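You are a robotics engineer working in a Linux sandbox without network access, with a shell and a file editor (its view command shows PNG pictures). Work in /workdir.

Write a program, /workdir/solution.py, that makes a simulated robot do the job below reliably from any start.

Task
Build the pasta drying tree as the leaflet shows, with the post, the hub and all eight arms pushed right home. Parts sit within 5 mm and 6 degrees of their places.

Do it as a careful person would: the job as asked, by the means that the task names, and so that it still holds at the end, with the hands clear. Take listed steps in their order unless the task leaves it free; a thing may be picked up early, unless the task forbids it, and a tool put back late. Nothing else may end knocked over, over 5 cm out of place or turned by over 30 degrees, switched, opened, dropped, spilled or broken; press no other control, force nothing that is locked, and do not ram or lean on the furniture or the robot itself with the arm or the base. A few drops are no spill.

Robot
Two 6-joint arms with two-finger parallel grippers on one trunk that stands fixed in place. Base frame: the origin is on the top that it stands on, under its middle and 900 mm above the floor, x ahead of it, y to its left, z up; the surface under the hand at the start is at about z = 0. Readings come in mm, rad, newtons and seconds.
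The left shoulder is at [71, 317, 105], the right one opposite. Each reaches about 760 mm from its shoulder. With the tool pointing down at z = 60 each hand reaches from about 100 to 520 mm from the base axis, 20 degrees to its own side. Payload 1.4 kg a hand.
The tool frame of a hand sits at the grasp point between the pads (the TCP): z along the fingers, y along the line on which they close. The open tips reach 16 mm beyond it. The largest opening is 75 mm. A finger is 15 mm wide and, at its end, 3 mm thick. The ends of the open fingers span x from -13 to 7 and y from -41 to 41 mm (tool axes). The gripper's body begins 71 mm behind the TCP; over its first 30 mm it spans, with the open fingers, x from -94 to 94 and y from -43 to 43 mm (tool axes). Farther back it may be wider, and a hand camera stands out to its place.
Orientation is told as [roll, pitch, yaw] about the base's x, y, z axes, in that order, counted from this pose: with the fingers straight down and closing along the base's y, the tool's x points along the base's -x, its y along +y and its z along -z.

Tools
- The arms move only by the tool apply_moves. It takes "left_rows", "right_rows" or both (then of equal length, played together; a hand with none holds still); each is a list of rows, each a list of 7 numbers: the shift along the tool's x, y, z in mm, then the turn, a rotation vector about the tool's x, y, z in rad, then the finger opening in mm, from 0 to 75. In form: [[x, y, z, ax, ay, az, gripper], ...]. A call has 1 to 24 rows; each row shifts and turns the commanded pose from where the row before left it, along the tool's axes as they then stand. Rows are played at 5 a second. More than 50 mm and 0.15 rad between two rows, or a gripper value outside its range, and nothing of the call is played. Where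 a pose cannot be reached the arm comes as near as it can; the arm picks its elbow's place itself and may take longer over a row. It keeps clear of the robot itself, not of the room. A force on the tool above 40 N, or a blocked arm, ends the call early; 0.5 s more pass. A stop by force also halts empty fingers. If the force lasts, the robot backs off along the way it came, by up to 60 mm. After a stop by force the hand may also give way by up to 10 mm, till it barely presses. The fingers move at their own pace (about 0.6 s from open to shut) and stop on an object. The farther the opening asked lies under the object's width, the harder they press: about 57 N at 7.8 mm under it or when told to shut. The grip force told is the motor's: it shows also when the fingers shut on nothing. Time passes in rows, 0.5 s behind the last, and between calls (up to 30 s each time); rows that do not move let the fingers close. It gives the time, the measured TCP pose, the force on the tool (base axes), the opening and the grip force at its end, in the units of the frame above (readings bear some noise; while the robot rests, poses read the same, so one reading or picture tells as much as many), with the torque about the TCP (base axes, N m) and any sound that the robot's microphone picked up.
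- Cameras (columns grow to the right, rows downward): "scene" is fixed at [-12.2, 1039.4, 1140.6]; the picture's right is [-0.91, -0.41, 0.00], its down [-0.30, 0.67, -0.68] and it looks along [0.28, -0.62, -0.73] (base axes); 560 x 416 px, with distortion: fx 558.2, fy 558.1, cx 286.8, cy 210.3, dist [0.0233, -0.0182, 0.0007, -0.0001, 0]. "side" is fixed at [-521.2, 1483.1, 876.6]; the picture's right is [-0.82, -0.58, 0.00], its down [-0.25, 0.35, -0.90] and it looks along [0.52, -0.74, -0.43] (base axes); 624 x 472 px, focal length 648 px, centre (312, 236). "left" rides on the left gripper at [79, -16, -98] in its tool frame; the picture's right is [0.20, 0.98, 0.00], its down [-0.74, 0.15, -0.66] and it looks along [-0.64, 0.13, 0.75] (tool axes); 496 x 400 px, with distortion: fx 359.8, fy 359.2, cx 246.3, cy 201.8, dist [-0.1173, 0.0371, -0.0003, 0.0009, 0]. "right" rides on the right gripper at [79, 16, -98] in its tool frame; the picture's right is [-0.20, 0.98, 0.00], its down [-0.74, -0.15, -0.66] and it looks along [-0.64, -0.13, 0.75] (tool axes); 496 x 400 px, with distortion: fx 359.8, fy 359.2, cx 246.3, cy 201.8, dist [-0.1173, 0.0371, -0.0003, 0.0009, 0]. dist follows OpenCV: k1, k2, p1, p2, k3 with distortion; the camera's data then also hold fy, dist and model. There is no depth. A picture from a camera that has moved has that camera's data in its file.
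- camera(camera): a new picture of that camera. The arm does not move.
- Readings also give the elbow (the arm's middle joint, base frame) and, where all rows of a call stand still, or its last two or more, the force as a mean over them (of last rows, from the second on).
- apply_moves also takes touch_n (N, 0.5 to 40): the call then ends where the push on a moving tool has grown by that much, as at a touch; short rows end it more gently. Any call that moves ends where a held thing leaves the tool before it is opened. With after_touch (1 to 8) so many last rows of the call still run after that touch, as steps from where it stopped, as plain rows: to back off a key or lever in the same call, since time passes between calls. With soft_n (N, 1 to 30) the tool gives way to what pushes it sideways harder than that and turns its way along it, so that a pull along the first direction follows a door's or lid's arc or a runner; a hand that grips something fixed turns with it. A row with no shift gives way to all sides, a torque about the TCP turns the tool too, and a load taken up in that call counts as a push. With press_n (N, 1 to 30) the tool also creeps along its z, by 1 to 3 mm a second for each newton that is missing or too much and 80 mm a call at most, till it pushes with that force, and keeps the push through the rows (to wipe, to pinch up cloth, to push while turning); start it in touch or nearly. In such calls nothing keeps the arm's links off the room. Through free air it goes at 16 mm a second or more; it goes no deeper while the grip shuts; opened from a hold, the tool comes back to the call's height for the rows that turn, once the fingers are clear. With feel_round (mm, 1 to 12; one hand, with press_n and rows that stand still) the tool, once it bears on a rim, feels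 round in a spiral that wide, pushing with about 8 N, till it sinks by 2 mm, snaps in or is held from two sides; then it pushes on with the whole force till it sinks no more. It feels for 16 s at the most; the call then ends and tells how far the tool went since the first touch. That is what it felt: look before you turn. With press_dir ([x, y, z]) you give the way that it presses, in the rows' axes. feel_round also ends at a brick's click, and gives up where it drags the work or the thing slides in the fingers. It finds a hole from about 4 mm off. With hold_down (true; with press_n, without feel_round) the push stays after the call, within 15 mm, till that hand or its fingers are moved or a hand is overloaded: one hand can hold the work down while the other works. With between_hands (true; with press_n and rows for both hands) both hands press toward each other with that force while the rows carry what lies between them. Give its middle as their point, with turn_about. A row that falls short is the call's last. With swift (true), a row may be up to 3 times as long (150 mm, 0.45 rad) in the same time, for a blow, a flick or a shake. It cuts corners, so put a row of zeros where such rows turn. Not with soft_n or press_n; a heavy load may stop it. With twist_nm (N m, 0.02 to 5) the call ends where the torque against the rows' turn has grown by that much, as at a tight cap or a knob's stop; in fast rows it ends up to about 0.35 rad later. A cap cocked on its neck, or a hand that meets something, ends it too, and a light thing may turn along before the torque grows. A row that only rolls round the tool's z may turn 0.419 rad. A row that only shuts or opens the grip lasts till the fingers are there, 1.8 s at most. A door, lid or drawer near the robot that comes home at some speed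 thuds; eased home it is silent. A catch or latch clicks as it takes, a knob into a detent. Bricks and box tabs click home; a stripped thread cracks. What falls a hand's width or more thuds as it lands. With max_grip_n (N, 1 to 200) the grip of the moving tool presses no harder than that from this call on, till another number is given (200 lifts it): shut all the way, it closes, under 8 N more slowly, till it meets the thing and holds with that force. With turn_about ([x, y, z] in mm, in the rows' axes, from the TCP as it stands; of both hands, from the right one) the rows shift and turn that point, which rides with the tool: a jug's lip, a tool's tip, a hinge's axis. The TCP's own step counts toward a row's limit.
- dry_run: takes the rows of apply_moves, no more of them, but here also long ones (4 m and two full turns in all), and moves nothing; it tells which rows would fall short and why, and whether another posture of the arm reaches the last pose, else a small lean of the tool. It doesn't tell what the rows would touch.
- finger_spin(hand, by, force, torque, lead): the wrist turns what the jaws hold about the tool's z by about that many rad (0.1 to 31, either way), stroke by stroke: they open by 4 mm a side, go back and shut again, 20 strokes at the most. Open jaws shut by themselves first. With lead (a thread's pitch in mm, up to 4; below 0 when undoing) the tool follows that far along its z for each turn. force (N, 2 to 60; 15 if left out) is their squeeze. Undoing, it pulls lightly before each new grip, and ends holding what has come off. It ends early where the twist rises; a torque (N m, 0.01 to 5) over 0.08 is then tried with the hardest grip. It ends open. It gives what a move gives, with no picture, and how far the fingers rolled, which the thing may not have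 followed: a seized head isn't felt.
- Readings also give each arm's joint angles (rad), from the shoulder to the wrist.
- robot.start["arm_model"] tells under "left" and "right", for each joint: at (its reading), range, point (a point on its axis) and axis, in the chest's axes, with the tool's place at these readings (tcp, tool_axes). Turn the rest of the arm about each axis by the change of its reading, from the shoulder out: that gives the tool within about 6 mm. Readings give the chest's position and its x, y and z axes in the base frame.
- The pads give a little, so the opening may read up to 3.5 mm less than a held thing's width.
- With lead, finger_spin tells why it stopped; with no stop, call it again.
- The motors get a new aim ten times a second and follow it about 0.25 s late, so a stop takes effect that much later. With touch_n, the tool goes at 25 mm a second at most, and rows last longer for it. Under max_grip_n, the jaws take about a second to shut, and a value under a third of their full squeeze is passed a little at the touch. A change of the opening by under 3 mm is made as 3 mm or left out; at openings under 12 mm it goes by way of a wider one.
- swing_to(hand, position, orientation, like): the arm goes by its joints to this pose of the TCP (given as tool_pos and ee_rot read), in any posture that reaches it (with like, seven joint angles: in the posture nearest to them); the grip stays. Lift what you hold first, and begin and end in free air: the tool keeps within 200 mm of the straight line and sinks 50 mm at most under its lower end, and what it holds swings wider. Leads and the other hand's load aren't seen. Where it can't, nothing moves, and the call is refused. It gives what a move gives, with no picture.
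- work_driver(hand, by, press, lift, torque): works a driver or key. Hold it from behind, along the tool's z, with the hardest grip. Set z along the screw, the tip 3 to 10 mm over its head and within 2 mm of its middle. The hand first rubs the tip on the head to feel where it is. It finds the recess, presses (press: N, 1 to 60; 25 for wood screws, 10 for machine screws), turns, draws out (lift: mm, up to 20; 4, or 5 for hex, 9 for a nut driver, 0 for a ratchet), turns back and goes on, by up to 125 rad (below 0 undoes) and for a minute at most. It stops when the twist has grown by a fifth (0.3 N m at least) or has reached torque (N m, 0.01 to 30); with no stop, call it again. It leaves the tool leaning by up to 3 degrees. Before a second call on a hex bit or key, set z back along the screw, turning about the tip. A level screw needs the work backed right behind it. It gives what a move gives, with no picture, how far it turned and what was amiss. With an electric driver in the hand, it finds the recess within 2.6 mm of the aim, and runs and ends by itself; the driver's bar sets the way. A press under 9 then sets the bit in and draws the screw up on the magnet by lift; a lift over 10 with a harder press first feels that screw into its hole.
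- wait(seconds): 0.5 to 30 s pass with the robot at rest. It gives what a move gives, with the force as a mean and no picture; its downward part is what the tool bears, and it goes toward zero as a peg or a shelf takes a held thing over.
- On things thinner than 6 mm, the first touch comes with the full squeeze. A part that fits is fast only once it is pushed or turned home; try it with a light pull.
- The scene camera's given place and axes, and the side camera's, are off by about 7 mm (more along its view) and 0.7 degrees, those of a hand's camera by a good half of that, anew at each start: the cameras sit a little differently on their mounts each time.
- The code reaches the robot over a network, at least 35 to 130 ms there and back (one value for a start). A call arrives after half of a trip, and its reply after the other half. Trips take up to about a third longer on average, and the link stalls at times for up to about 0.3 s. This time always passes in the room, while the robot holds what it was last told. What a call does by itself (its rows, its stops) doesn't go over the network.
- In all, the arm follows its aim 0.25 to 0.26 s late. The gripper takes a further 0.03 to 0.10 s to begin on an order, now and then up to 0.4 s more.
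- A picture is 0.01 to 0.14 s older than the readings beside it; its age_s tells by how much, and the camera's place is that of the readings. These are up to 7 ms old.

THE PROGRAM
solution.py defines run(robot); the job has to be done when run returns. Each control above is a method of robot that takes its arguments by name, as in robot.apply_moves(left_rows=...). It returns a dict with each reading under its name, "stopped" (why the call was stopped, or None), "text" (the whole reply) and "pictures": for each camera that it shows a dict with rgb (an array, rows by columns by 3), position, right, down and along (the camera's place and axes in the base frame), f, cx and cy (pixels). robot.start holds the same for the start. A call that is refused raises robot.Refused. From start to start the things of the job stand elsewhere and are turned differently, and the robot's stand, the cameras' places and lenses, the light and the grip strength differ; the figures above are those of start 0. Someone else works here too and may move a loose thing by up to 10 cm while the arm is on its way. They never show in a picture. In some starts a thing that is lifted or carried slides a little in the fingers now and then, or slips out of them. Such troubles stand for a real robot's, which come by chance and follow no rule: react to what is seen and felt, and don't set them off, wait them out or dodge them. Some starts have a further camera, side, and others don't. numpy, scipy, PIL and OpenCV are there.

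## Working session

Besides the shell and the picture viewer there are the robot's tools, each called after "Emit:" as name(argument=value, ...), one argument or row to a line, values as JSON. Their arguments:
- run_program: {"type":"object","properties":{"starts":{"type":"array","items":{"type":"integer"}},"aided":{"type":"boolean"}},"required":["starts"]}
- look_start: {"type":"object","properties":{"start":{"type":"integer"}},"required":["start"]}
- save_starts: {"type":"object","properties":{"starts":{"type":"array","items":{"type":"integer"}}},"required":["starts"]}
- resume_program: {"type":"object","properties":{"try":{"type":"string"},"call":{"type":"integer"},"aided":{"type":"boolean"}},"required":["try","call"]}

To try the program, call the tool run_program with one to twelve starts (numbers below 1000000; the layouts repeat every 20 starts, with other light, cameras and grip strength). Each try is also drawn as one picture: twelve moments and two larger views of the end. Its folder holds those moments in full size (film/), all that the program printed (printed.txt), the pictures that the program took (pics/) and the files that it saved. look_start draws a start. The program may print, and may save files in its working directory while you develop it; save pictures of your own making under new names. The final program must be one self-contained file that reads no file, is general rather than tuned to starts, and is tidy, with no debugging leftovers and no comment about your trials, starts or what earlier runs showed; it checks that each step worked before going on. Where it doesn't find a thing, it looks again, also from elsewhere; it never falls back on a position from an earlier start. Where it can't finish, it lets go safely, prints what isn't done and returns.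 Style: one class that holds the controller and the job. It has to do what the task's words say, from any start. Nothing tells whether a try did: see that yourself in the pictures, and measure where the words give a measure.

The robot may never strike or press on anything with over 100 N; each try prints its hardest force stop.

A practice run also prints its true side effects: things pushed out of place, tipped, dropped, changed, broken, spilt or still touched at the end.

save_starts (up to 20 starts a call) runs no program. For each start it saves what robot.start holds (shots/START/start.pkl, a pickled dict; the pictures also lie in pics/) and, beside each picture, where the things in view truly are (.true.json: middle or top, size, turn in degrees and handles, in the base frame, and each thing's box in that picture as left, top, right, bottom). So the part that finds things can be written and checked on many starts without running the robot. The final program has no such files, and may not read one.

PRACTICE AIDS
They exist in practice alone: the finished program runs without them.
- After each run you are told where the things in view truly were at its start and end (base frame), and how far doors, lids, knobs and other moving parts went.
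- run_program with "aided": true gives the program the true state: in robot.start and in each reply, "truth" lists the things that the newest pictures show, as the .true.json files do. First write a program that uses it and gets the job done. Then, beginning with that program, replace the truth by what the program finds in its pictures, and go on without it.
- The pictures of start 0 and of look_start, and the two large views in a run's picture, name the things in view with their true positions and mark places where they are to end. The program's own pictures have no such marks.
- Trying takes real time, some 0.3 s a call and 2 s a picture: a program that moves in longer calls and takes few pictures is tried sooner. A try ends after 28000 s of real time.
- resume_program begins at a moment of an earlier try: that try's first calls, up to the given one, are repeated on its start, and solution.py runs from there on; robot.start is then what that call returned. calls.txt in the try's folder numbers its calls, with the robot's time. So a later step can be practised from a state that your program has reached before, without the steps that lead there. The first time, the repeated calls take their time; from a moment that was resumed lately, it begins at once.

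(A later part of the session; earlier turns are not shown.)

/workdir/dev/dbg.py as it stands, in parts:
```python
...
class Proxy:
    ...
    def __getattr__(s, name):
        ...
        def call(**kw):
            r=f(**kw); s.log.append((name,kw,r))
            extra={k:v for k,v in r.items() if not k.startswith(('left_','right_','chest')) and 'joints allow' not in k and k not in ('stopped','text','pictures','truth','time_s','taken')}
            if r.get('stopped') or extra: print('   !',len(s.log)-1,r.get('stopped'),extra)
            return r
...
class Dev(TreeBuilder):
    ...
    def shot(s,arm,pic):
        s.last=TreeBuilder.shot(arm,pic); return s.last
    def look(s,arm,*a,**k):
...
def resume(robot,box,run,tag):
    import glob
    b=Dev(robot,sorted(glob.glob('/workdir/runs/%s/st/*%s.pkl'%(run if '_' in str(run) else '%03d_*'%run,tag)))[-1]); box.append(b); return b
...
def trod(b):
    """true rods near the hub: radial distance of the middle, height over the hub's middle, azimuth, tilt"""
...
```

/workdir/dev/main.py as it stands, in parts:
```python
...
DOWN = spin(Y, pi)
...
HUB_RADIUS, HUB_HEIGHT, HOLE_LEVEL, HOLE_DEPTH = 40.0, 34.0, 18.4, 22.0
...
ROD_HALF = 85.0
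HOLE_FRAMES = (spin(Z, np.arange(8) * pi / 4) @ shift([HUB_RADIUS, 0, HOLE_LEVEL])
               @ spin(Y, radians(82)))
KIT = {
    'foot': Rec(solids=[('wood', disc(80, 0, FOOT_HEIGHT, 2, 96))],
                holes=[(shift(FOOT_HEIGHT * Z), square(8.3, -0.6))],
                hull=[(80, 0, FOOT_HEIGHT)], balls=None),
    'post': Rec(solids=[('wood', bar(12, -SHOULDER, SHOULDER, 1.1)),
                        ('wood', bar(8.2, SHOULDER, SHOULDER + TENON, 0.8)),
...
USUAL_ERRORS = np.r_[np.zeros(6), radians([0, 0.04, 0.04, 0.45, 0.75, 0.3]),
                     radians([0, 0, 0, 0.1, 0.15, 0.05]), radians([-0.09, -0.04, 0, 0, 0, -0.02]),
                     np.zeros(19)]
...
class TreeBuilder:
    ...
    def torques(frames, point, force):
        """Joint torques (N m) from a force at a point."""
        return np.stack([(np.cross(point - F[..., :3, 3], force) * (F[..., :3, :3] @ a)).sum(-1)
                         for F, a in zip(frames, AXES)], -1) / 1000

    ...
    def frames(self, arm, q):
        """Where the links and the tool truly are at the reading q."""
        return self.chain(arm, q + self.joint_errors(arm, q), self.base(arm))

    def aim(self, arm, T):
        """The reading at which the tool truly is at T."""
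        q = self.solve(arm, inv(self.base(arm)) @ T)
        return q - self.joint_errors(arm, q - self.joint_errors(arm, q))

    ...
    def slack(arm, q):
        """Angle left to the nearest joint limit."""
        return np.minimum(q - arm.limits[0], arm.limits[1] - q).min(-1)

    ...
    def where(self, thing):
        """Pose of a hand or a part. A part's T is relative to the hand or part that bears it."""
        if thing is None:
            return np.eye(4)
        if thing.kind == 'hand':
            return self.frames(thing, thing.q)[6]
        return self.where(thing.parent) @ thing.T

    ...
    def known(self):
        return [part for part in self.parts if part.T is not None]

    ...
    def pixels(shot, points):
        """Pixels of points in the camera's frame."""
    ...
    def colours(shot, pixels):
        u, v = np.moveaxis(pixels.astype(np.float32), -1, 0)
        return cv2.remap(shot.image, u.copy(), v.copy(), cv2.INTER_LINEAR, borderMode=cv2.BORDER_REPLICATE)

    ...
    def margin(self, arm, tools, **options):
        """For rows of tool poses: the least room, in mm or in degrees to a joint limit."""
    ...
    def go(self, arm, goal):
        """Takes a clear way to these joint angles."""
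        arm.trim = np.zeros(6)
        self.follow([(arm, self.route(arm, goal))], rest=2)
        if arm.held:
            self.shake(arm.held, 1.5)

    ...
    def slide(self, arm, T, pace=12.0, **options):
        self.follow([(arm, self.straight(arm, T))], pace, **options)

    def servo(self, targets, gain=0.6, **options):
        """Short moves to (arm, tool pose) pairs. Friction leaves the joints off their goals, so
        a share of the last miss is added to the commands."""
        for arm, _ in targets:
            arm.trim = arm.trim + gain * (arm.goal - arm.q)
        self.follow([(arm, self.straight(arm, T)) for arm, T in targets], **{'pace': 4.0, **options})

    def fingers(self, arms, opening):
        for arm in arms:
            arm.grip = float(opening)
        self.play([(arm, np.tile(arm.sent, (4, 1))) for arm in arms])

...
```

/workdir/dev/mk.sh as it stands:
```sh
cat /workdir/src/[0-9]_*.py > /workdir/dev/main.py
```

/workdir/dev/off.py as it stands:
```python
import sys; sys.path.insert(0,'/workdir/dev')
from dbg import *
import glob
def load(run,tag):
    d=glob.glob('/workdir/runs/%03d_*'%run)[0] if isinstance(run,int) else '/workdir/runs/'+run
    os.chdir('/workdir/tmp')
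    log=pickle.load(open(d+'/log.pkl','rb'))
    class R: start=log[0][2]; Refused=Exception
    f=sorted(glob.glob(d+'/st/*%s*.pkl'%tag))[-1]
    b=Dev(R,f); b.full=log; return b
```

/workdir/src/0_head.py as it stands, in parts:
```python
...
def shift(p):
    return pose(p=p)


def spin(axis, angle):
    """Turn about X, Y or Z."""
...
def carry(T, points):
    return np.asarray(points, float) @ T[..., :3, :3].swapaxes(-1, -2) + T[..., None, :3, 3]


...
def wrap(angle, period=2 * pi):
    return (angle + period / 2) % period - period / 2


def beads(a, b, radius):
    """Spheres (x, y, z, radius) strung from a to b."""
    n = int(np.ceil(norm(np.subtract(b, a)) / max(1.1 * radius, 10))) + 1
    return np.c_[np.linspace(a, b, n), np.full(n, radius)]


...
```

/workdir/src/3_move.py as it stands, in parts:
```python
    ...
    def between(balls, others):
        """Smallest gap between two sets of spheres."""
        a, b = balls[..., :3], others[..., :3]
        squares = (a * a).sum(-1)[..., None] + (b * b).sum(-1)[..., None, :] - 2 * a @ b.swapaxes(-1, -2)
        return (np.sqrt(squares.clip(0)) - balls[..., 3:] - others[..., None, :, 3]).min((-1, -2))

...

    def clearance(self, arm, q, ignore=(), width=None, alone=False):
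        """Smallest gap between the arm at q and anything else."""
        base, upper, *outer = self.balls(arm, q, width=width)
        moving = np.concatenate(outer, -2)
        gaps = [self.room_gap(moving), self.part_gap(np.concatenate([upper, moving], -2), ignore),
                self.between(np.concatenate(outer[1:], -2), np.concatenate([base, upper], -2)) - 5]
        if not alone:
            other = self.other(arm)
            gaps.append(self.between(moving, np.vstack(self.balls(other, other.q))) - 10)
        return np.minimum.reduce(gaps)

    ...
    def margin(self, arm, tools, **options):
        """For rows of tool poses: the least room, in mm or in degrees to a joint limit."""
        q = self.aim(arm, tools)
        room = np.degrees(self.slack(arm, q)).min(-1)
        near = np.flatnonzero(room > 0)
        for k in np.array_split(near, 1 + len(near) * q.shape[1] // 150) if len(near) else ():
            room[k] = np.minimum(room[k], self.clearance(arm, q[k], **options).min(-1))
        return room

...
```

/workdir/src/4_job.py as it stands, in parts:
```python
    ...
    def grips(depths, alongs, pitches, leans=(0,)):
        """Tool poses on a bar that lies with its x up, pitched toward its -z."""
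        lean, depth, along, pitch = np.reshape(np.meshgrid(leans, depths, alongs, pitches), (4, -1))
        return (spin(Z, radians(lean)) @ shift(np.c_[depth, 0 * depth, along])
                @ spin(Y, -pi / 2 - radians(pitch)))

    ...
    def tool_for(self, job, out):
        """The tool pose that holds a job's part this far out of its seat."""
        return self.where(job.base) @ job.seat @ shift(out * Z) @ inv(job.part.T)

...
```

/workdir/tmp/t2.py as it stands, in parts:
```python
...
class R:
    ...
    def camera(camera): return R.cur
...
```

View /workdir/tmp/m.png

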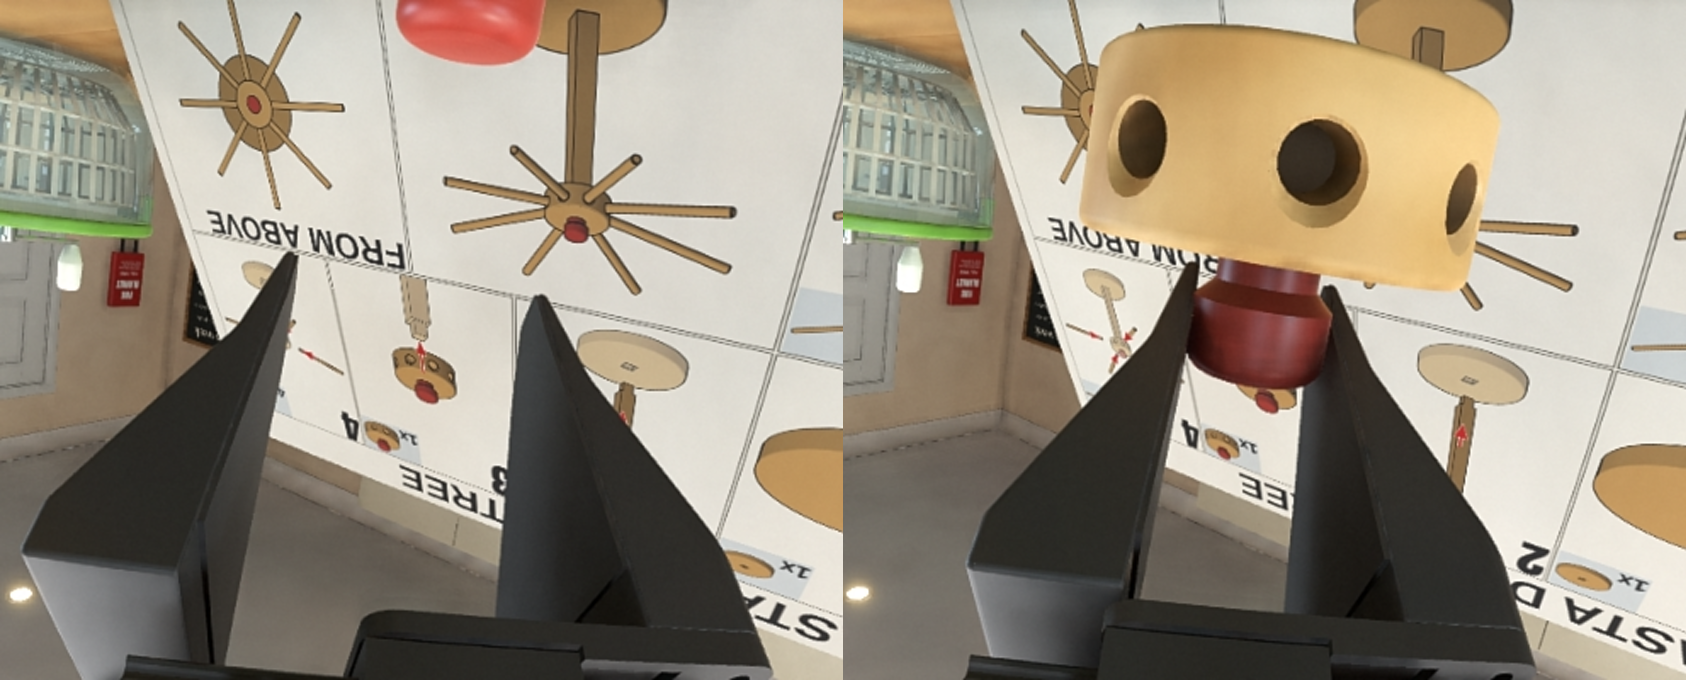

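```bash
cd /workdir; export OMP_NUM_THREADS=1; cat > dev/st7.py <<'E'
import sys; sys.path.insert(0,'/workdir/dev')
from off import *
b=load(16,'picked')
for a in b.arms: a.held=None; a.errors=USUAL_ERRORS.copy()
for p in b.parts: p.T=None; p.parent=None
b.post.parent=b.foot; b.post.T=shift(136*Z); b.hub.parent=b.post; b.hub.T=shift(110*Z)
seat=lambda k: HOLE_FRAMES[k]@shift((ROD_HALF-HOLE_DEPTH)*Z)
P=np.arange(-60,61,15); A=[0,30,60]; rolls=np.arange(-120,121,15)
g=b.grips([5],A,P); grips=np.vstack([g,g@spin(Z,pi)])
names=[(f,a,p) for f in (0,1) for a in A for p in P]
xy=eval(sys.argv[1]); psi=float(sys.argv[2]) if len(sys.argv)>2 else 0
b.bench=np.array([[0,xy[1]-358-60],[xy[0]+95+85+30,xy[1]+356+80.]])
b.foot.T=shift([*xy,8])@spin(Z,radians(psi))
pick={}
for arm,s in ((b.left,1),(b.right,-1)):
    for y in (225,357):
        T=shift([xy[0]+95,xy[1]+s*y,24])@spin(Y,-pi/2)@spin(X,np.array([0,pi]))
        tools=shift(np.outer([0,60],Z))@(T[:,None]@grips).reshape(-1,1,4,4)
        pick[arm.name,y]=b.margin(arm,tools,width=44,alone=True).reshape(2,-1).max(0)
for k in (0,2,4,6,1,3,5,7):
    for r,j in zip(b.rods,range(8)):
        r.parent=b.hub; r.T=seat(j) if j!=k and (k%2 or j%2==0) else None
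    t='az %4d'%(wrap(radians(psi+45*k))*57.3).round()
    for arm in b.arms:
        S=b.where(b.hub)@seat(k)@spin(Z,pi+radians(rolls))
        tools=((S[:,None]@shift(np.outer([-3,35],Z)))@grips[:,None,None]).reshape(-1,2,4,4)
        m=b.margin(arm,tools,width=30,alone=True).reshape(len(grips),len(rolls))
        for y in (225,357):
            c=np.minimum(m.max(1),pick[arm.name,y]+10); i=c.argmax()
            t+=' | %s%d %5.1f (%5.1f,%5.1f) %-13s r%4d'%(arm.name[0],y,c[i],m[i].max(),pick[arm.name,y][i],tuple(map(int,names[i])),rolls[m[i].argmax()])
    print(t)
E
(python dev/st7.py 325,170 > tmp/o1.txt; python dev/st7.py 325,220 >> tmp/o1.txt) & (python dev/st7.py 325,270 > tmp/o9.txt;  python dev/st7.py 275,270 >> tmp/o9.txt); wait; cat tmp/o1.txt tmp/o9.txt
```

```text
az    0 | l225  24.3 ( 24.3, 14.9) (1, 0, -15)   r -60 | l357  19.7 ( 24.3,  9.7) (1, 0, -15)   r -60 | r225  21.3 ( 25.5, 11.3) (1, 60, -15)  r  90 | r357  21.0 ( 26.8, 11.0) (0, 60, 0)    r 105
az   90 | l225  24.9 ( 28.2, 14.9) (1, 30, -15)  r -60 | l357  19.7 ( 23.9,  9.7) (0, 0, 15)    r -45 | r225  -2.6 ( -2.6, 17.7) (1, 0, -45)   r-120 | r357  -2.6 ( -2.6, -4.0) (1, 0, -45)   r-120
az -180 | l225  25.7 ( 25.7, 17.7) (0, 0, 45)    r  75 | l357  20.6 ( 25.7, 10.6) (0, 0, 45)    r  75 | r225  26.0 ( 28.0, 16.0) (0, 0, 30)    r -45 | r357  21.0 ( 31.5, 11.0) (0, 0, 15)    r -45
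az  -90 | l225  24.9 ( 30.8, 14.9) (1, 60, -15)  r  45 | l357  18.0 ( 18.0,  9.7) (1, 0, -15)   r  30 | r225  27.7 ( 48.7, 17.7) (0, 60, 45)   r  60 | r357  21.0 ( 22.8, 11.0) (0, 0, 15)    r  60
az   45 | l225  24.9 ( 32.5, 14.9) (1, 60, -15)  r -45 | l357  19.2 ( 19.2,  9.7) (1, 0, -15)   r -30 | r225  -7.5 ( -4.0,-17.5) (1, 0, -60)   r 120 | r357  -7.5 ( -4.0,-17.5) (1, 0, -60)   r 120
az  135 | l225  12.5 ( 12.5, 17.7) (0, 0, 45)    r -45 | l357  12.5 ( 12.5, 10.6) (0, 0, 45)    r -45 | r225  -1.1 ( -1.1,  5.7) (0, 30, 0)    r-120 | r357  -1.1 ( -1.1,  4.7) (0, 30, 0)    r-120
az -135 | l225  21.7 ( 21.7, 14.9) (1, 60, -15)  r  45 | l357   9.7 (  9.7,  7.8) (0, 60, 0)    r  30 | r225  27.7 ( 30.3, 17.7) (0, 60, 45)   r -45 | r357  19.9 ( 19.9, 11.0) (0, 60, 30)   r -45
az  -45 | l225   0.9 (  0.9, 16.0) (1, 0, -30)   r  30 | l357   0.9 (  0.9,  9.1) (1, 0, -30)   r  30 | r225  21.3 ( 32.4, 11.3) (1, 60, -15)  r  45 | r357  18.5 ( 18.5, 11.0) (0, 60, 15)   r  45
az    0 | l225  10.1 ( 10.1, 14.9) (1, 60, -15)  r -75 | l357   9.2 (  9.9, -0.8) (1, 30, -15)  r -75 | r225  23.4 ( 23.4, 14.9) (0, 0, 15)    r 105 | r357  21.0 ( 23.4, 11.0) (0, 0, 15)    r 105
az   90 | l225  24.9 ( 26.7, 14.9) (1, 0, -15)   r -45 | l357  14.9 ( 17.9,  4.9) (0, 0, 15)    r -90 | r225  -4.4 ( -4.4, 17.7) (1, 0, -45)   r-120 | r357  -4.4 ( -4.4, -2.2) (1, 0, -45)   r-120
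az -180 | l225   6.8 (  6.8, 17.7) (0, 0, 45)    r  30 | l357   6.8 (  6.8,  5.9) (0, 0, 45)    r  30 | r225  24.9 ( 29.6, 14.9) (0, 30, 15)   r -60 | r357  21.0 ( 22.8, 11.0) (0, 0, 15)    r -60
az  -90 | l225  24.9 ( 33.3, 14.9) (1, 60, -15)  r  45 | l357  14.9 ( 19.0,  4.9) (1, 0, -15)   r  30 | r225  27.7 ( 51.3, 17.7) (0, 60, 45)   r  60 | r357  21.0 ( 21.2, 11.0) (0, 0, 15)    r  60
az   45 | l225  24.9 ( 29.3, 14.9) (1, 60, -15)  r -45 | l357  14.9 ( 17.5,  4.9) (1, 0, -15)   r -30 | r225  -7.5 ( -2.7,-17.5) (1, 0, -60)   r 120 | r357  -8.2 ( -8.2, -7.0) (1, 30, -15)  r -30
az  135 | l225  15.7 ( 15.7, 17.7) (0, 0, 45)    r -45 | l357  15.7 ( 15.7,  5.9) (0, 0, 45)    r -45 | r225  -4.3 ( -4.3, 14.9) (1, 0, -15)   r -60 | r357  -4.3 ( -4.3, 11.0) (1, 0, -15)   r -60
az -135 | l225  21.7 ( 21.7, 14.9) (1, 60, -15)  r  45 | l357  12.6 ( 12.6,  2.9) (0, 30, 15)   r  45 | r225  27.7 ( 28.6, 17.7) (0, 30, 45)   r -45 | r357  20.5 ( 20.5, 11.0) (0, 60, 30)   r -45
az  -45 | l225   0.9 (  0.9, 16.0) (1, 0, -30)   r  30 | l357   0.9 (  0.9,  4.4) (1, 0, -30)   r  30 | r225  11.0 ( 11.0, 17.7) (0, 60, 45)   r 105 | r357   9.7 (  9.7, 11.0) (0, 30, 15)   r  45
az    0 | l225   8.4 (  8.4, 16.0) (1, 60, -30)  r -60 | l357   8.4 (  8.4,  4.6) (1, 60, -30)  r -60 | r225   1.8 (  9.9, -8.2) (0, 0, 15)    r  90 | r357   9.9 (  9.9, 11.0) (0, 0, 15)    r  90
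az   90 | l225  24.9 ( 26.7, 14.9) (1, 0, -15)   r -45 | l357  11.0 ( 15.7,  1.0) (0, 0, 15)    r -90 | r225  -2.9 ( -1.9,-12.9) (0, 0, -45)   r -90 | r357  -8.2 ( -8.2, -9.2) (1, 30, 0)    r -15
az -180 | l225  -1.0 ( -1.0, 17.7) (0, 0, 45)    r  15 | l357  -1.0 ( -1.0,  1.9) (0, 0, 45)    r  15 | r225  22.3 ( 22.3, 16.0) (0, 0, 30)    r -60 | r357  21.0 ( 22.8, 11.0) (0, 0, 15)    r -60
az  -90 | l225  24.9 ( 34.2, 14.9) (1, 60, -15)  r  45 | l357  11.0 ( 18.1,  1.0) (1, 0, -15)   r  30 | r225  27.7 ( 52.4, 17.7) (0, 60, 45)   r  60 | r357  21.0 ( 22.7, 11.0) (0, 60, 15)   r  60
az   45 | l225  23.2 ( 23.2, 14.9) (1, 60, -15)  r -45 | l357  11.0 ( 14.8,  1.0) (1, 0, -15)   r -30 | r225  -8.2 ( -8.2,-11.8) (1, 0, 0)     r  15 | r357  -8.2 ( -8.2, 11.0) (1, 0, -15)   r -30
az  135 | l225  11.2 ( 11.2, 16.0) (0, 30, 30)   r -45 | l357   8.9 (  8.9,  0.5) (0, 0, 30)    r -45 | r225  -8.2 ( -8.2,-11.8) (0, 0, 0)     r -15 | r357  -8.2 ( -8.2,  9.0) (0, 30, 0)    r -15
az -135 | l225  13.3 ( 13.3,  5.3) (1, 0, 0)     r  45 | l357   9.1 ( 12.6, -0.9) (0, 30, 15)   r  45 | r225  27.7 ( 28.6, 17.7) (0, 30, 45)   r -45 | r357  13.9 ( 13.9, 11.0) (0, 60, 30)   r -45
az  -45 | l225   3.0 (  3.0, 16.0) (1, 60, -30)  r  45 | l357   3.0 (  3.0,  4.6) (1, 60, -30)  r  45 | r225  15.2 ( 15.2, 17.7) (0, 30, 45)   r 120 | r357  12.5 ( 12.5, 11.0) (0, 60, 30)   r 120
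az    0 | l225   0.4 (  0.4, 16.0) (1, 60, -30)  r -60 | l357   0.4 (  0.4,  1.2) (1, 60, -30)  r -60 | r225  23.4 ( 23.4, 13.9) (0, 0, 15)    r 105 | r357  21.0 ( 23.4, 11.0) (0, 0, 15)    r 105
az   90 | l225  24.9 ( 26.1, 14.9) (1, 0, -15)   r -60 | l357   9.7 ( 28.2, -0.3) (1, 30, -15)  r -60 | r225  -3.2 ( -3.2,-11.8) (0, 0, -60)   r -60 | r357  -8.2 ( -8.2, -2.6) (1, 30, -15)  r  30
az -180 | l225 -18.8 (-18.8, 17.7) (0, 0, 45)    r  15 | l357 -18.8 (-18.8, -2.6) (0, 0, 45)    r  15 | r225  18.6 ( 18.6, 13.9) (0, 0, 15)    r -60 | r357  21.0 ( 26.4, 11.0) (0, 30, 0)    r -60
az  -90 | l225  24.9 ( 27.9, 14.9) (1, 60, -15)  r  60 | l357   9.7 ( 19.0, -0.3) (1, 30, -15)  r  45 | r225  27.7 ( 32.1, 17.7) (0, 60, 45)   r  45 | r357  20.7 ( 20.7, 11.0) (0, 60, 30)   r  45
az   45 | l225   5.7 (  5.7,  9.0) (1, 30, 0)    r -75 | l357   4.2 (  4.2, -4.2) (1, 60, 0)    r -75 | r225  -2.8 ( -2.8,-11.8) (0, 0, -60)   r  60 | r357  -7.6 ( -4.1,-17.6) (0, 0, -30)   r  90
az  135 | l225   4.6 (  4.6, 16.0) (0, 0, 30)    r -45 | l357   4.6 (  4.6, -3.3) (0, 0, 30)    r -45 | r225  -7.2 ( -7.0,-17.2) (0, 30, -60)  r -60 | r357  -8.2 ( -8.2, 11.0) (0, 30, 0)    r -15
az -135 | l225  14.9 ( 14.9, 14.9) (1, 60, -15)  r  45 | l357   5.9 (  7.4, -4.1) (0, 60, 0)    r  45 | r225  16.9 ( 16.9, 16.0) (0, 30, 30)   r -45 | r357  16.9 ( 16.9, 11.0) (0, 30, 30)   r -45
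az  -45 | l225   0.9 (  0.9, 16.0) (1, 0, -30)   r  30 | l357   0.9 (  0.9, -3.3) (1, 0, -30)   r  30 | r225  16.6 ( 16.6, 17.7) (0, 60, 45)   r  60 | r357  14.9 ( 16.6,  4.9) (0, 60, 45)   r  60
```

```bash
cd /workdir; cat > solution.py <<'E'
import sys; sys.path.insert(0,'/workdir/dev')
from dbg import *
@guard
def run(robot,box):
    b=resume(robot,box,21,'0178')
    job=b.job; arm,part=job.arm,job.part; L=b.left
    az,pitch=np.radians(np.reshape(np.meshgrid(np.arange(0,360,15),(45,60,75)),(2,-1)))
    grips=b.where(b.hub)@shift(51*Z)@spin(Z,az)@spin(Y,-pitch)@DOWN
    m=b.margin(L,grips[:,None]@shift(np.outer([0,-50],Z)),ignore=[b.hub],width=50)
    m-=20*abs(grips[:,:3,1]@b.where(part)[:3,2]-0)*0
    G=grips[m.argmax()]; print(m.max(),G[:3,2])
    b.fingers([L],55); b.go(L,b.aim(L,G@shift(-50*Z))); b.look(L)
    b.slide(L,G,6); b.servo([(L,G)]); b.servo([(L,G)]); b.fingers([L],0); print(L.width)
    T=b.tool_for(job,0); TL=b.where(L); ax=b.where(part)[:3,2]; P=b.where(part)[:3,3]
    b.robot.camera(camera='right'); print(trod(b))
    for f in (3,6,10,15,20,25,12,0):
        arm.load=b.torques(b.frames(arm,arm.goal),P,f*ax)
        L.load=b.torques(b.frames(L,L.goal),P,-f*ax)
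        b.servo([(arm,T),(L,TL)],gain=0,rest=3)
        print(f,b.reply['right_contact_force'],b.reply['left_contact_force'],b.where(arm)[:3,3]-T[:3,3])
        b.robot.camera(camera='right'); print('     ',trod(b))
    b.fingers([arm],30); b.fingers([L],55)
    b.robot.camera(camera='right'); print('     ',trod(b))
    b.slide(arm,b.where(arm)@shift(-40*Z)); b.slide(L,b.where(L)@shift(-50*Z))
    b.robot.wait(seconds=10)
    b.robot.camera(camera='right'); print('     ',trod(b))
    print([t for t in b.robot.log[-1][2]['truth'] if t['centre'][2]>250])
E
```

```text
(no output)
```

Emit:
resume_program(
  try="021_start1",
  call=178,
  aided=true,
)

```text
start 1: the program ran to its end; ended at 339 s after 31 calls; force stops 0; side effects: none; picture: runs/022_start1/film.png
truly, at the start (base frame, mm): drying tree post middle [360.0, 20.0, 20.0], turned -90.0 degrees; drying tree hub middle [485.0, 276.0, 38.0], turned 10.0 degrees; drying arm middle [420.0, 394.0, 24.0], turned -90.0 degrees; drying arm middle [420.0, 438.0, 24.0], turned -90.0 degrees; drying arm middle [420.0, 482.0, 24.0], turned -90.0 degrees; drying arm middle [420.0, 526.0, 24.0], turned -90.0 degrees; drying arm middle [420.0, -56.0, 24.0], turned -90.0 degrees; drying arm middle [420.0, -100.0, 24.0], turned -90.0 degrees; drying arm middle [420.0, -144.0, 24.0], turned -90.0 degrees; drying arm middle [420.0, -188.0, 24.0], turned -90.0 degrees; green pastry board middle [365.0, 170.0, 12.0], turned -90.0 degrees; drying tree foot middle [325.0, 170.0, 21.0], turned -90.0 degrees; pasta dough piece middle [320.0, -410.0, 8.0], turned 100.0 degrees; drying tree leaflet middle [640.0, 250.0, 133.0], turned -90.0 degrees; salad spinner lid middle [658.0, -270.0, 143.0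], turned to -0.0 degrees (shut 0.0, open 100.0); spinner basket middle [660.0, -270.0, 57.0], turned to 0.0 degrees (shut 0.0, open 360.0)
truly, at the end (base frame, mm): drying tree post middle [315.0, 175.0, 144.0], turned -3.0 degrees; drying tree hub middle [315.0, 175.0, 284.0], turned -3.0 degrees; drying arm middle [420.0, 394.0, 24.0], turned -90.0 degrees; drying arm middle [420.0, 438.0, 24.0], turned -90.0 degrees; drying arm middle [420.0, 482.0, 24.0], turned -90.0 degrees; drying arm middle [420.0, 526.0, 24.0], turned -90.0 degrees; drying arm middle [385.0, 96.0, 277.0], turned 63.0 degrees; drying arm middle [420.0, -100.0, 24.0], turned -90.0 degrees; drying arm middle [420.0, -144.0, 24.0], turned -90.0 degrees; drying arm middle [420.0, -188.0, 24.0], turned -90.0 degrees; drying tree foot middle [315.0, 175.0, 21.0], turned -93.0 degrees; green pastry board middle [365.0, 170.0, 12.0], turned -90.0 degrees; drying tree leaflet middle [640.0, 250.0, 133.0], turned -90.0 degrees; washed lettuce heart middle [688.0, -13.0, 16.0], turned 102.0 degrees
truly, parts that move: salad spinner lid turns from 0 (shut) to 100 (open) degrees: -0 at the start, -0 to -0 on the way, -0 at the end; spinner basket turns from 0 (shut) to 360 (open) degrees: 0 at the start, 0 to 0 on the way, 0 at the end
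20.86457061795162 [ 0.64 -0.72 -0.26]
look 181 l hub2:2.3  1.0s
28.7
hub [324. 170. 284.] yaw -3.0 tilt 0 | r102.6 dz-2 az-48 tilt81
3 [1.5, -1.1, -0.9] [-2.5, 1.5, -1.7] [ 0.89 -0.8   1.07]
      hub [324. 171. 284.] yaw -2.0 tilt 0 | r102.6 dz-3 az-48 tilt82
6 [3.2, -2.4, 1.5] [-2.8, 2.7, -0.9] [ 0.22 -0.5   1.13]
      hub [323. 170. 285.] yaw -3.0 tilt 1 | r102.6 dz-4 az-47 tilt82
10 [4.3, -5.6, 1.6] [-4.2, 5.6, -0.1] [ 0.01 -0.52  1.58]
      hub [323. 170. 285.] yaw -3.0 tilt 2 | r101.9 dz-4 az-47 tilt82
15 [10.7, -8.5, 2.2] [-9.4, 7.6, -1.1] [-0.24 -0.07  2.08]
      hub [322. 170. 285.] yaw -3.0 tilt 3 | r102.6 dz-5 az-47 tilt82
20 [10.8, -11.5, 2.2] [-11.8, 9.2, -2.1] [-1.09  0.41  2.06]
      hub [321. 170. 285.] yaw -3.0 tilt 4 | r101.9 dz-6 az-47 tilt83
25 [12.7, -14.8, 2.6] [-11.7, 12.9, -0.6] [-2.44  1.92  1.93]
      hub [319. 170. 286.] yaw -3.0 tilt 5 | r101.1 dz-8 az-46 tilt83
12 [9.1, -6.9, 1.6] [-9.1, 6.9, -1.9] [-3.93  2.18 -0.84]
      hub [320. 170. 285.] yaw -3.0 tilt 5 | r101.9 dz-7 az-47 tilt83
0 [0.9, 1.8, -0.3] [0.8, -1.1, -0.9] [-0.05 -0.63 -1.16]
      hub [322. 171. 285.] yaw -3.0 tilt 4 | r101.9 dz-6 az-47 tilt83
      hub [315. 175. 284.] yaw -3.0 tilt 0 | r105.6 dz-7 az-48 tilt85
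      hub [315. 175. 284.] yaw -3.0 tilt 0 | r105.6 dz-7 az-48 tilt85
[{'name': 'drying tree hub', 'centre': [315.0, 175.0, 284.0], 'size': [78.0, 78.0, 60.0], 'yaw': -3.0, 'tilt': 0, 'foot_top_z': [254.0, 314.0]}, {'name': 'drying arm', 'centre': [385.0, 96.0, 277.0], 'size': [12.0, 12.0, 170.0], 'yaw': 63.0, 'tilt': 85, 'foot_top_z': [263.0, 291.0]}]
```

```bash
cd /workdir; cat > tmp/a.py <<'E'
import sys; sys.path.insert(0,'/workdir/dev')
from off import *
b=load(18,'0130'); n=131-121
arm=b.right; shot=b.shot(arm,b.full[n][2]['pictures']['right']); b.look_=None
b.fit(shot,b.known())
rod=b.rods[5]; T=b.where(rod); print(T[:3,3])
ims=[]
for z in (18,):
    g=np.stack(np.broadcast_arrays(T[0,3]+np.arange(-110,110,.25),T[1,3]+np.arange(110,-110,-.25)[:,None],z),-1)
    im=b.colours(shot,b.pixels(shot,carry(inv(b.eye(arm)),g)))[:,:,::-1].astype(np.uint8).copy()
    for x in range(-100,101,20): cv2.putText(im,str(x),((x+110)*4-10,14),0,.5,(0,255,255)); im[18:30,(x+110)*4]=255
    ims.append(im)
ims.append(cv2.resize(shot.image[:,:,::-1].astype(np.uint8),(1091,880)))
cv2.imwrite('/workdir/tmp/m.png',np.hstack(ims))
E
python tmp/a.py
```

```text
[ 424.55 -104.68   25.89]
```

View /workdir/tmp/m.png

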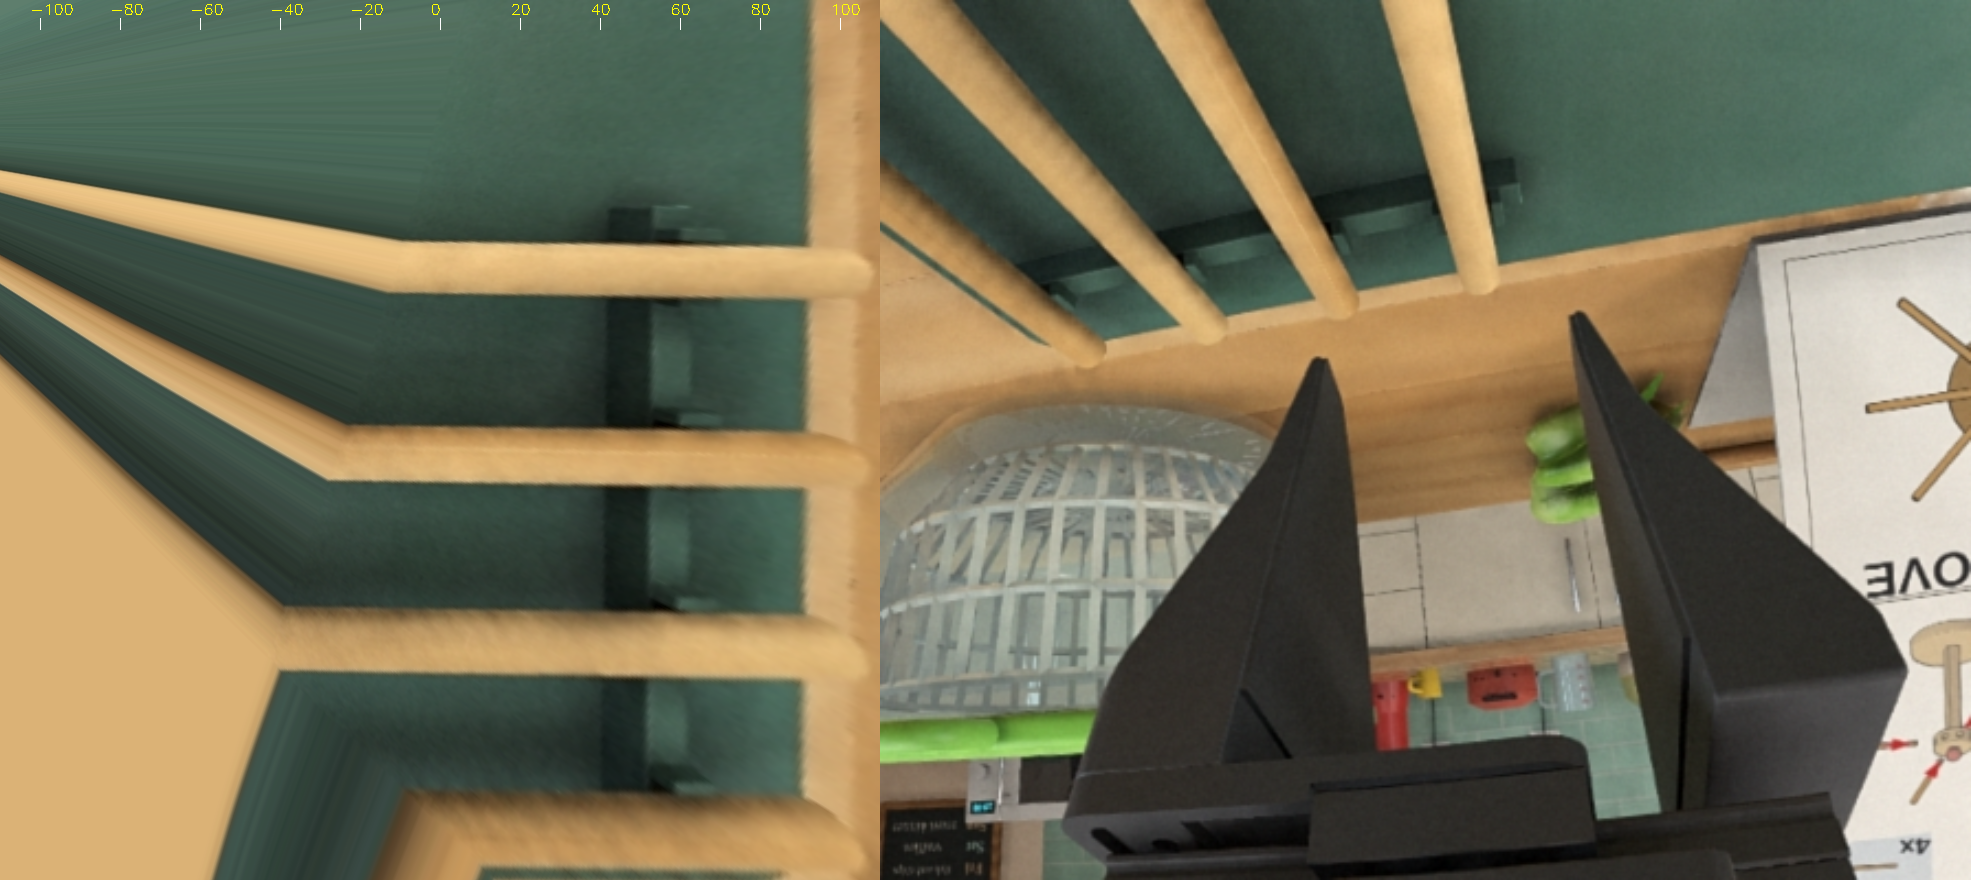

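```bash
cd /workdir; export OMP_NUM_THREADS=1; python - <<'E'
s=open('src/3_move.py').read()
s=s.replace('''    def clearance(self, arm, q, ignore=(), width=None, alone=False):
        """Smallest gap between the arm at q and anything else."""''','''    def clearance(self, arm, q, ignore=(), width=None, alone=False, extra=None):
        """Smallest gap between the arm at q and anything else, extra spheres included."""''')
s=s.replace('''        if not alone:
            other = self.other(arm)''','''        if extra is not None:
            gaps.append(self.between(np.concatenate([upper, moving], -2), extra))
        if not alone:
            other = self.other(arm)''')
s=s.replace('''the least room, in mm or in degrees to a joint limit."""
        q = self.aim(arm, tools)
        room = np.degrees(self.slack(arm, q)).min(-1)''','''the least room, in mm or in half degrees to a joint limit."""
        q = self.aim(arm, tools)
        room = 2 * np.degrees(self.slack(arm, q)).min(-1)''')
open('src/3_move.py','w').write(s)
E
sh dev/mk.sh
cat > dev/st7.py <<'E'
import sys; sys.path.insert(0,'/workdir/dev')
from off import *
from scipy.optimize import linear_sum_assignment
b=load(16,'picked')
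for a in b.arms: a.held=None; a.errors=USUAL_ERRORS.copy()
for p in b.parts: p.T=None; p.parent=None
b.post.parent=b.foot; b.post.T=shift(136*Z); b.hub.parent=b.post; b.hub.T=shift(110*Z)
seat=lambda k: HOLE_FRAMES[k]@shift((ROD_HALF-HOLE_DEPTH)*Z)
P=np.arange(-45,46,7.5); A=[-12,0,12,24,36]; rolls=np.arange(-120,121,12)
g=b.grips([5],A,P); grips=np.vstack([g,g@spin(Z,pi)])
names=[(f,a,p) for f in (0,1) for a in A for p in P]
RAILS=np.vstack([beads([-6,-30,z],[-6,30,z],4) for z in (-55,55)])
def moved(T,B): return np.c_[carry(T,B[:,:3]),B[:,3]]
xy=eval(sys.argv[1]); psi=float(sys.argv[2]) if len(sys.argv)>2 else 0
b.bench=np.array([[0,xy[1]-358-60],[xy[0]+95+85+30,xy[1]+356+80.]])
b.foot.T=shift([*xy,8])@spin(Z,radians(psi))
ghost=lambda ks: np.vstack([moved(b.where(b.hub)@seat(j),KIT['rod'].balls) for j in ks])
t0=time.time()
YS=[225,269,313,357,-225,-269,-313,-357]
pick={}
for arm in b.arms:
    for i,y in enumerate(YS):
      for st in (0,1):
        T=shift([xy[0]+95,xy[1]+y,24])@spin(Y,-pi/2)@spin(X,np.array([0,pi]))
        tools=shift(np.outer([0,60],Z))@(T[:,None]@grips).reshape(-1,1,4,4)
        pick[arm.name,i,st]=b.margin(arm,tools,width=44,alone=True,extra=np.vstack([moved(T[0],RAILS),ghost(range(0,8,2-st))])).reshape(2,-1).max(0)
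t1=time.time()
room={}
for k in range(8):
    for arm in b.arms:
        S=b.where(b.hub)@seat(k)@spin(Z,pi+radians(rolls))
        tools=((S[:,None]@shift(np.outer([-2,35],Z)))@grips[:,None,None]).reshape(-1,2,4,4)
        room[arm.name,k]=b.margin(arm,tools,width=30,alone=True,extra=ghost([j for j in range(8) if j!=k and (k%2 or j%2==0)])).reshape(len(grips),len(rolls))
print(xy,psi,'time',round(t1-t0),round(time.time()-t1))
C=np.array([[[np.minimum(room[a.name,k].max(1),pick[a.name,i,k%2]+8) for a in b.arms] for k in range(8)] for i in range(8)])
W=C.max((2,3)); print(W.round().astype(int))
for i,k in zip(*linear_sum_assignment(np.exp(-W/5))):
    a,j=np.unravel_index(C[i,k].argmax(),C.shape[2:]); a=b.arms[a].name
    print('  y',YS[i],'az',45*k,a,tuple(map(int,names[j])),'roll',rolls[room[a,k][j].argmax()],'seat %.1f pick %.1f'%(room[a,k][j].max(),pick[a,i,k%2][j]))
E
(python dev/st7.py 325,170 > tmp/o1.txt; python dev/st7.py 325,220 >> tmp/o1.txt) & (python dev/st7.py 325,270 > tmp/o9.txt;  python dev/st7.py 275,270 >> tmp/o9.txt); wait; cat tmp/o1.txt tmp/o9.txt
```

```text
(325, 170) 0 time 1 3
[[12  9 13 18 24  9 13  1]
 [23 21 25 25 26 19 23 14]
 [23 21 25 25 26 20 23 14]
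 [18 18 18 20 20 18 18 14]
 [23 -2  0  3 25 23 25 17]
 [23  1  3  3 25 26 26 20]
 [23  1 12  3 26 26 26 20]
 [19 -2  7  3 19 19 19 19]]
  y 225 az 180 left (0, 24, 45) roll 48 seat 39.0 pick 15.8
  y 269 az 90 left (0, 0, 37) roll -96 seat 27.3 pick 16.8
  y 313 az 135 left (0, 0, 45) roll -36 seat 25.4 pick 17.7
  y 357 az 45 left (1, 12, -15) roll -24 seat 20.5 pick 10.4
  y -225 az 0 right (0, 24, 15) roll 96 seat 34.3 pick 14.9
  y -269 az 225 right (0, 24, 45) roll -36 seat 35.9 pick 17.7
  y -313 az 270 right (0, 24, 45) roll 36 seat 68.4 pick 17.7
  y -357 az 315 right (0, 36, 37) roll 48 seat 20.8 pick 11.0
(325, 220) 0 time 1 3
[[ 5  3  9  8  6  3  9 -4]
 [17  9 19 21 16 15 18 13]
 [20  8 24 25 16 13 23 11]
 [14 14 14 15 15 14 14 12]
 [23  2  2 -1 24 19 25 14]
 [23 -4  2  2 24 26 26 17]
 [23 -1 19 15 24 26 26 17]
 [19 -1  8  2 19 19 19 17]]
  y 225 az 270 left (1, 12, -7) roll 36 seat 35.0 pick 1.1
  y 269 az 135 left (0, 24, 45) roll -48 seat 21.0 pick 17.7
  y 313 az 90 left (0, -12, 30) roll -96 seat 26.8 pick 16.0
  y 357 az 45 left (1, 0, -7) roll -36 seat 18.7 pick 5.8
  y -225 az 180 right (0, 0, 30) roll -48 seat 28.3 pick 16.0
  y -269 az 225 right (0, 12, 45) roll -24 seat 36.7 pick 17.7
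  y -313 az 0 right (0, 0, 22) roll 96 seat 28.5 pick 15.3
  y -357 az 315 right (0, 24, 37) roll 48 seat 17.3 pick 11.0
(325, 270) 0 time 1 3
[[-4  6  6 -1 -5  6  6 -4]
 [ 7  7 11 16  3 14 11  7]
 [14  3 23 16  3 14 23  3]
 [11 11 11 10  3  9 11  2]
 [ 6  4  8 -2 24 14 25  8]
 [16  8  8 11 24 25 26 15]
 [19  1 19 16 24 26 26 17]
 [19 -5  1 -1 19 19 19 12]]
  y 225 az 225 left (1, 24, 0) roll 48 seat 21.4 pick -2.3
  y 269 az 135 left (0, 36, 30) roll -48 seat 16.4 pick 11.5
  y 313 az 90 left (0, 24, 15) roll -96 seat 32.7 pick 14.9
  y 357 az 45 left (1, 36, -22) roll -48 seat 12.2 pick 2.9
  y -225 az 180 right (0, -12, 30) roll -60 seat 29.6 pick 16.0
  y -269 az 270 right (0, 0, 45) roll 48 seat 44.4 pick 17.7
  y -313 az 315 right (0, 36, 45) roll 120 seat 17.3 pick 11.0
  y -357 az 0 right (0, 12, 7) roll 96 seat 19.1 pick 11.0
(275, 270) 0 time 1 3
[[ 4  2 22 -8 -8  5 21 -3]
 [ 7  5 15  2 -8  7 15  4]
 [ 9  3 23 -5 -8  4 23  0]
 [ 8  1  8 -8 -8  7  8 -3]
 [23  0 17 -1 19 19 21 14]
 [23  0  5 -1 21 25 26 18]
 [23  1 14 -1 21 25 26 21]
 [19  3  7 -1 19 18 19 19]]
  y 225 az 90 left (1, 12, 0) roll -60 seat 33.4 pick 14.5
  y 269 az 135 left (0, 0, 30) roll -48 seat 4.9 pick -6.1
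  y 313 az 45 left (1, 24, 0) roll -60 seat 3.0 pick -3.9
  y 357 az 270 left (1, 36, -22) roll 24 seat 15.2 pick -0.4
  y -225 az 0 right (0, 12, 22) roll 96 seat 24.5 pick 15.3
  y -269 az 225 right (0, 0, 45) roll -36 seat 25.4 pick 17.7
  y -313 az 180 right (0, 12, 7) roll -60 seat 21.0 pick 14.6
  y -357 az 315 right (0, 36, 37) roll 48 seat 20.8 pick 11.0
```

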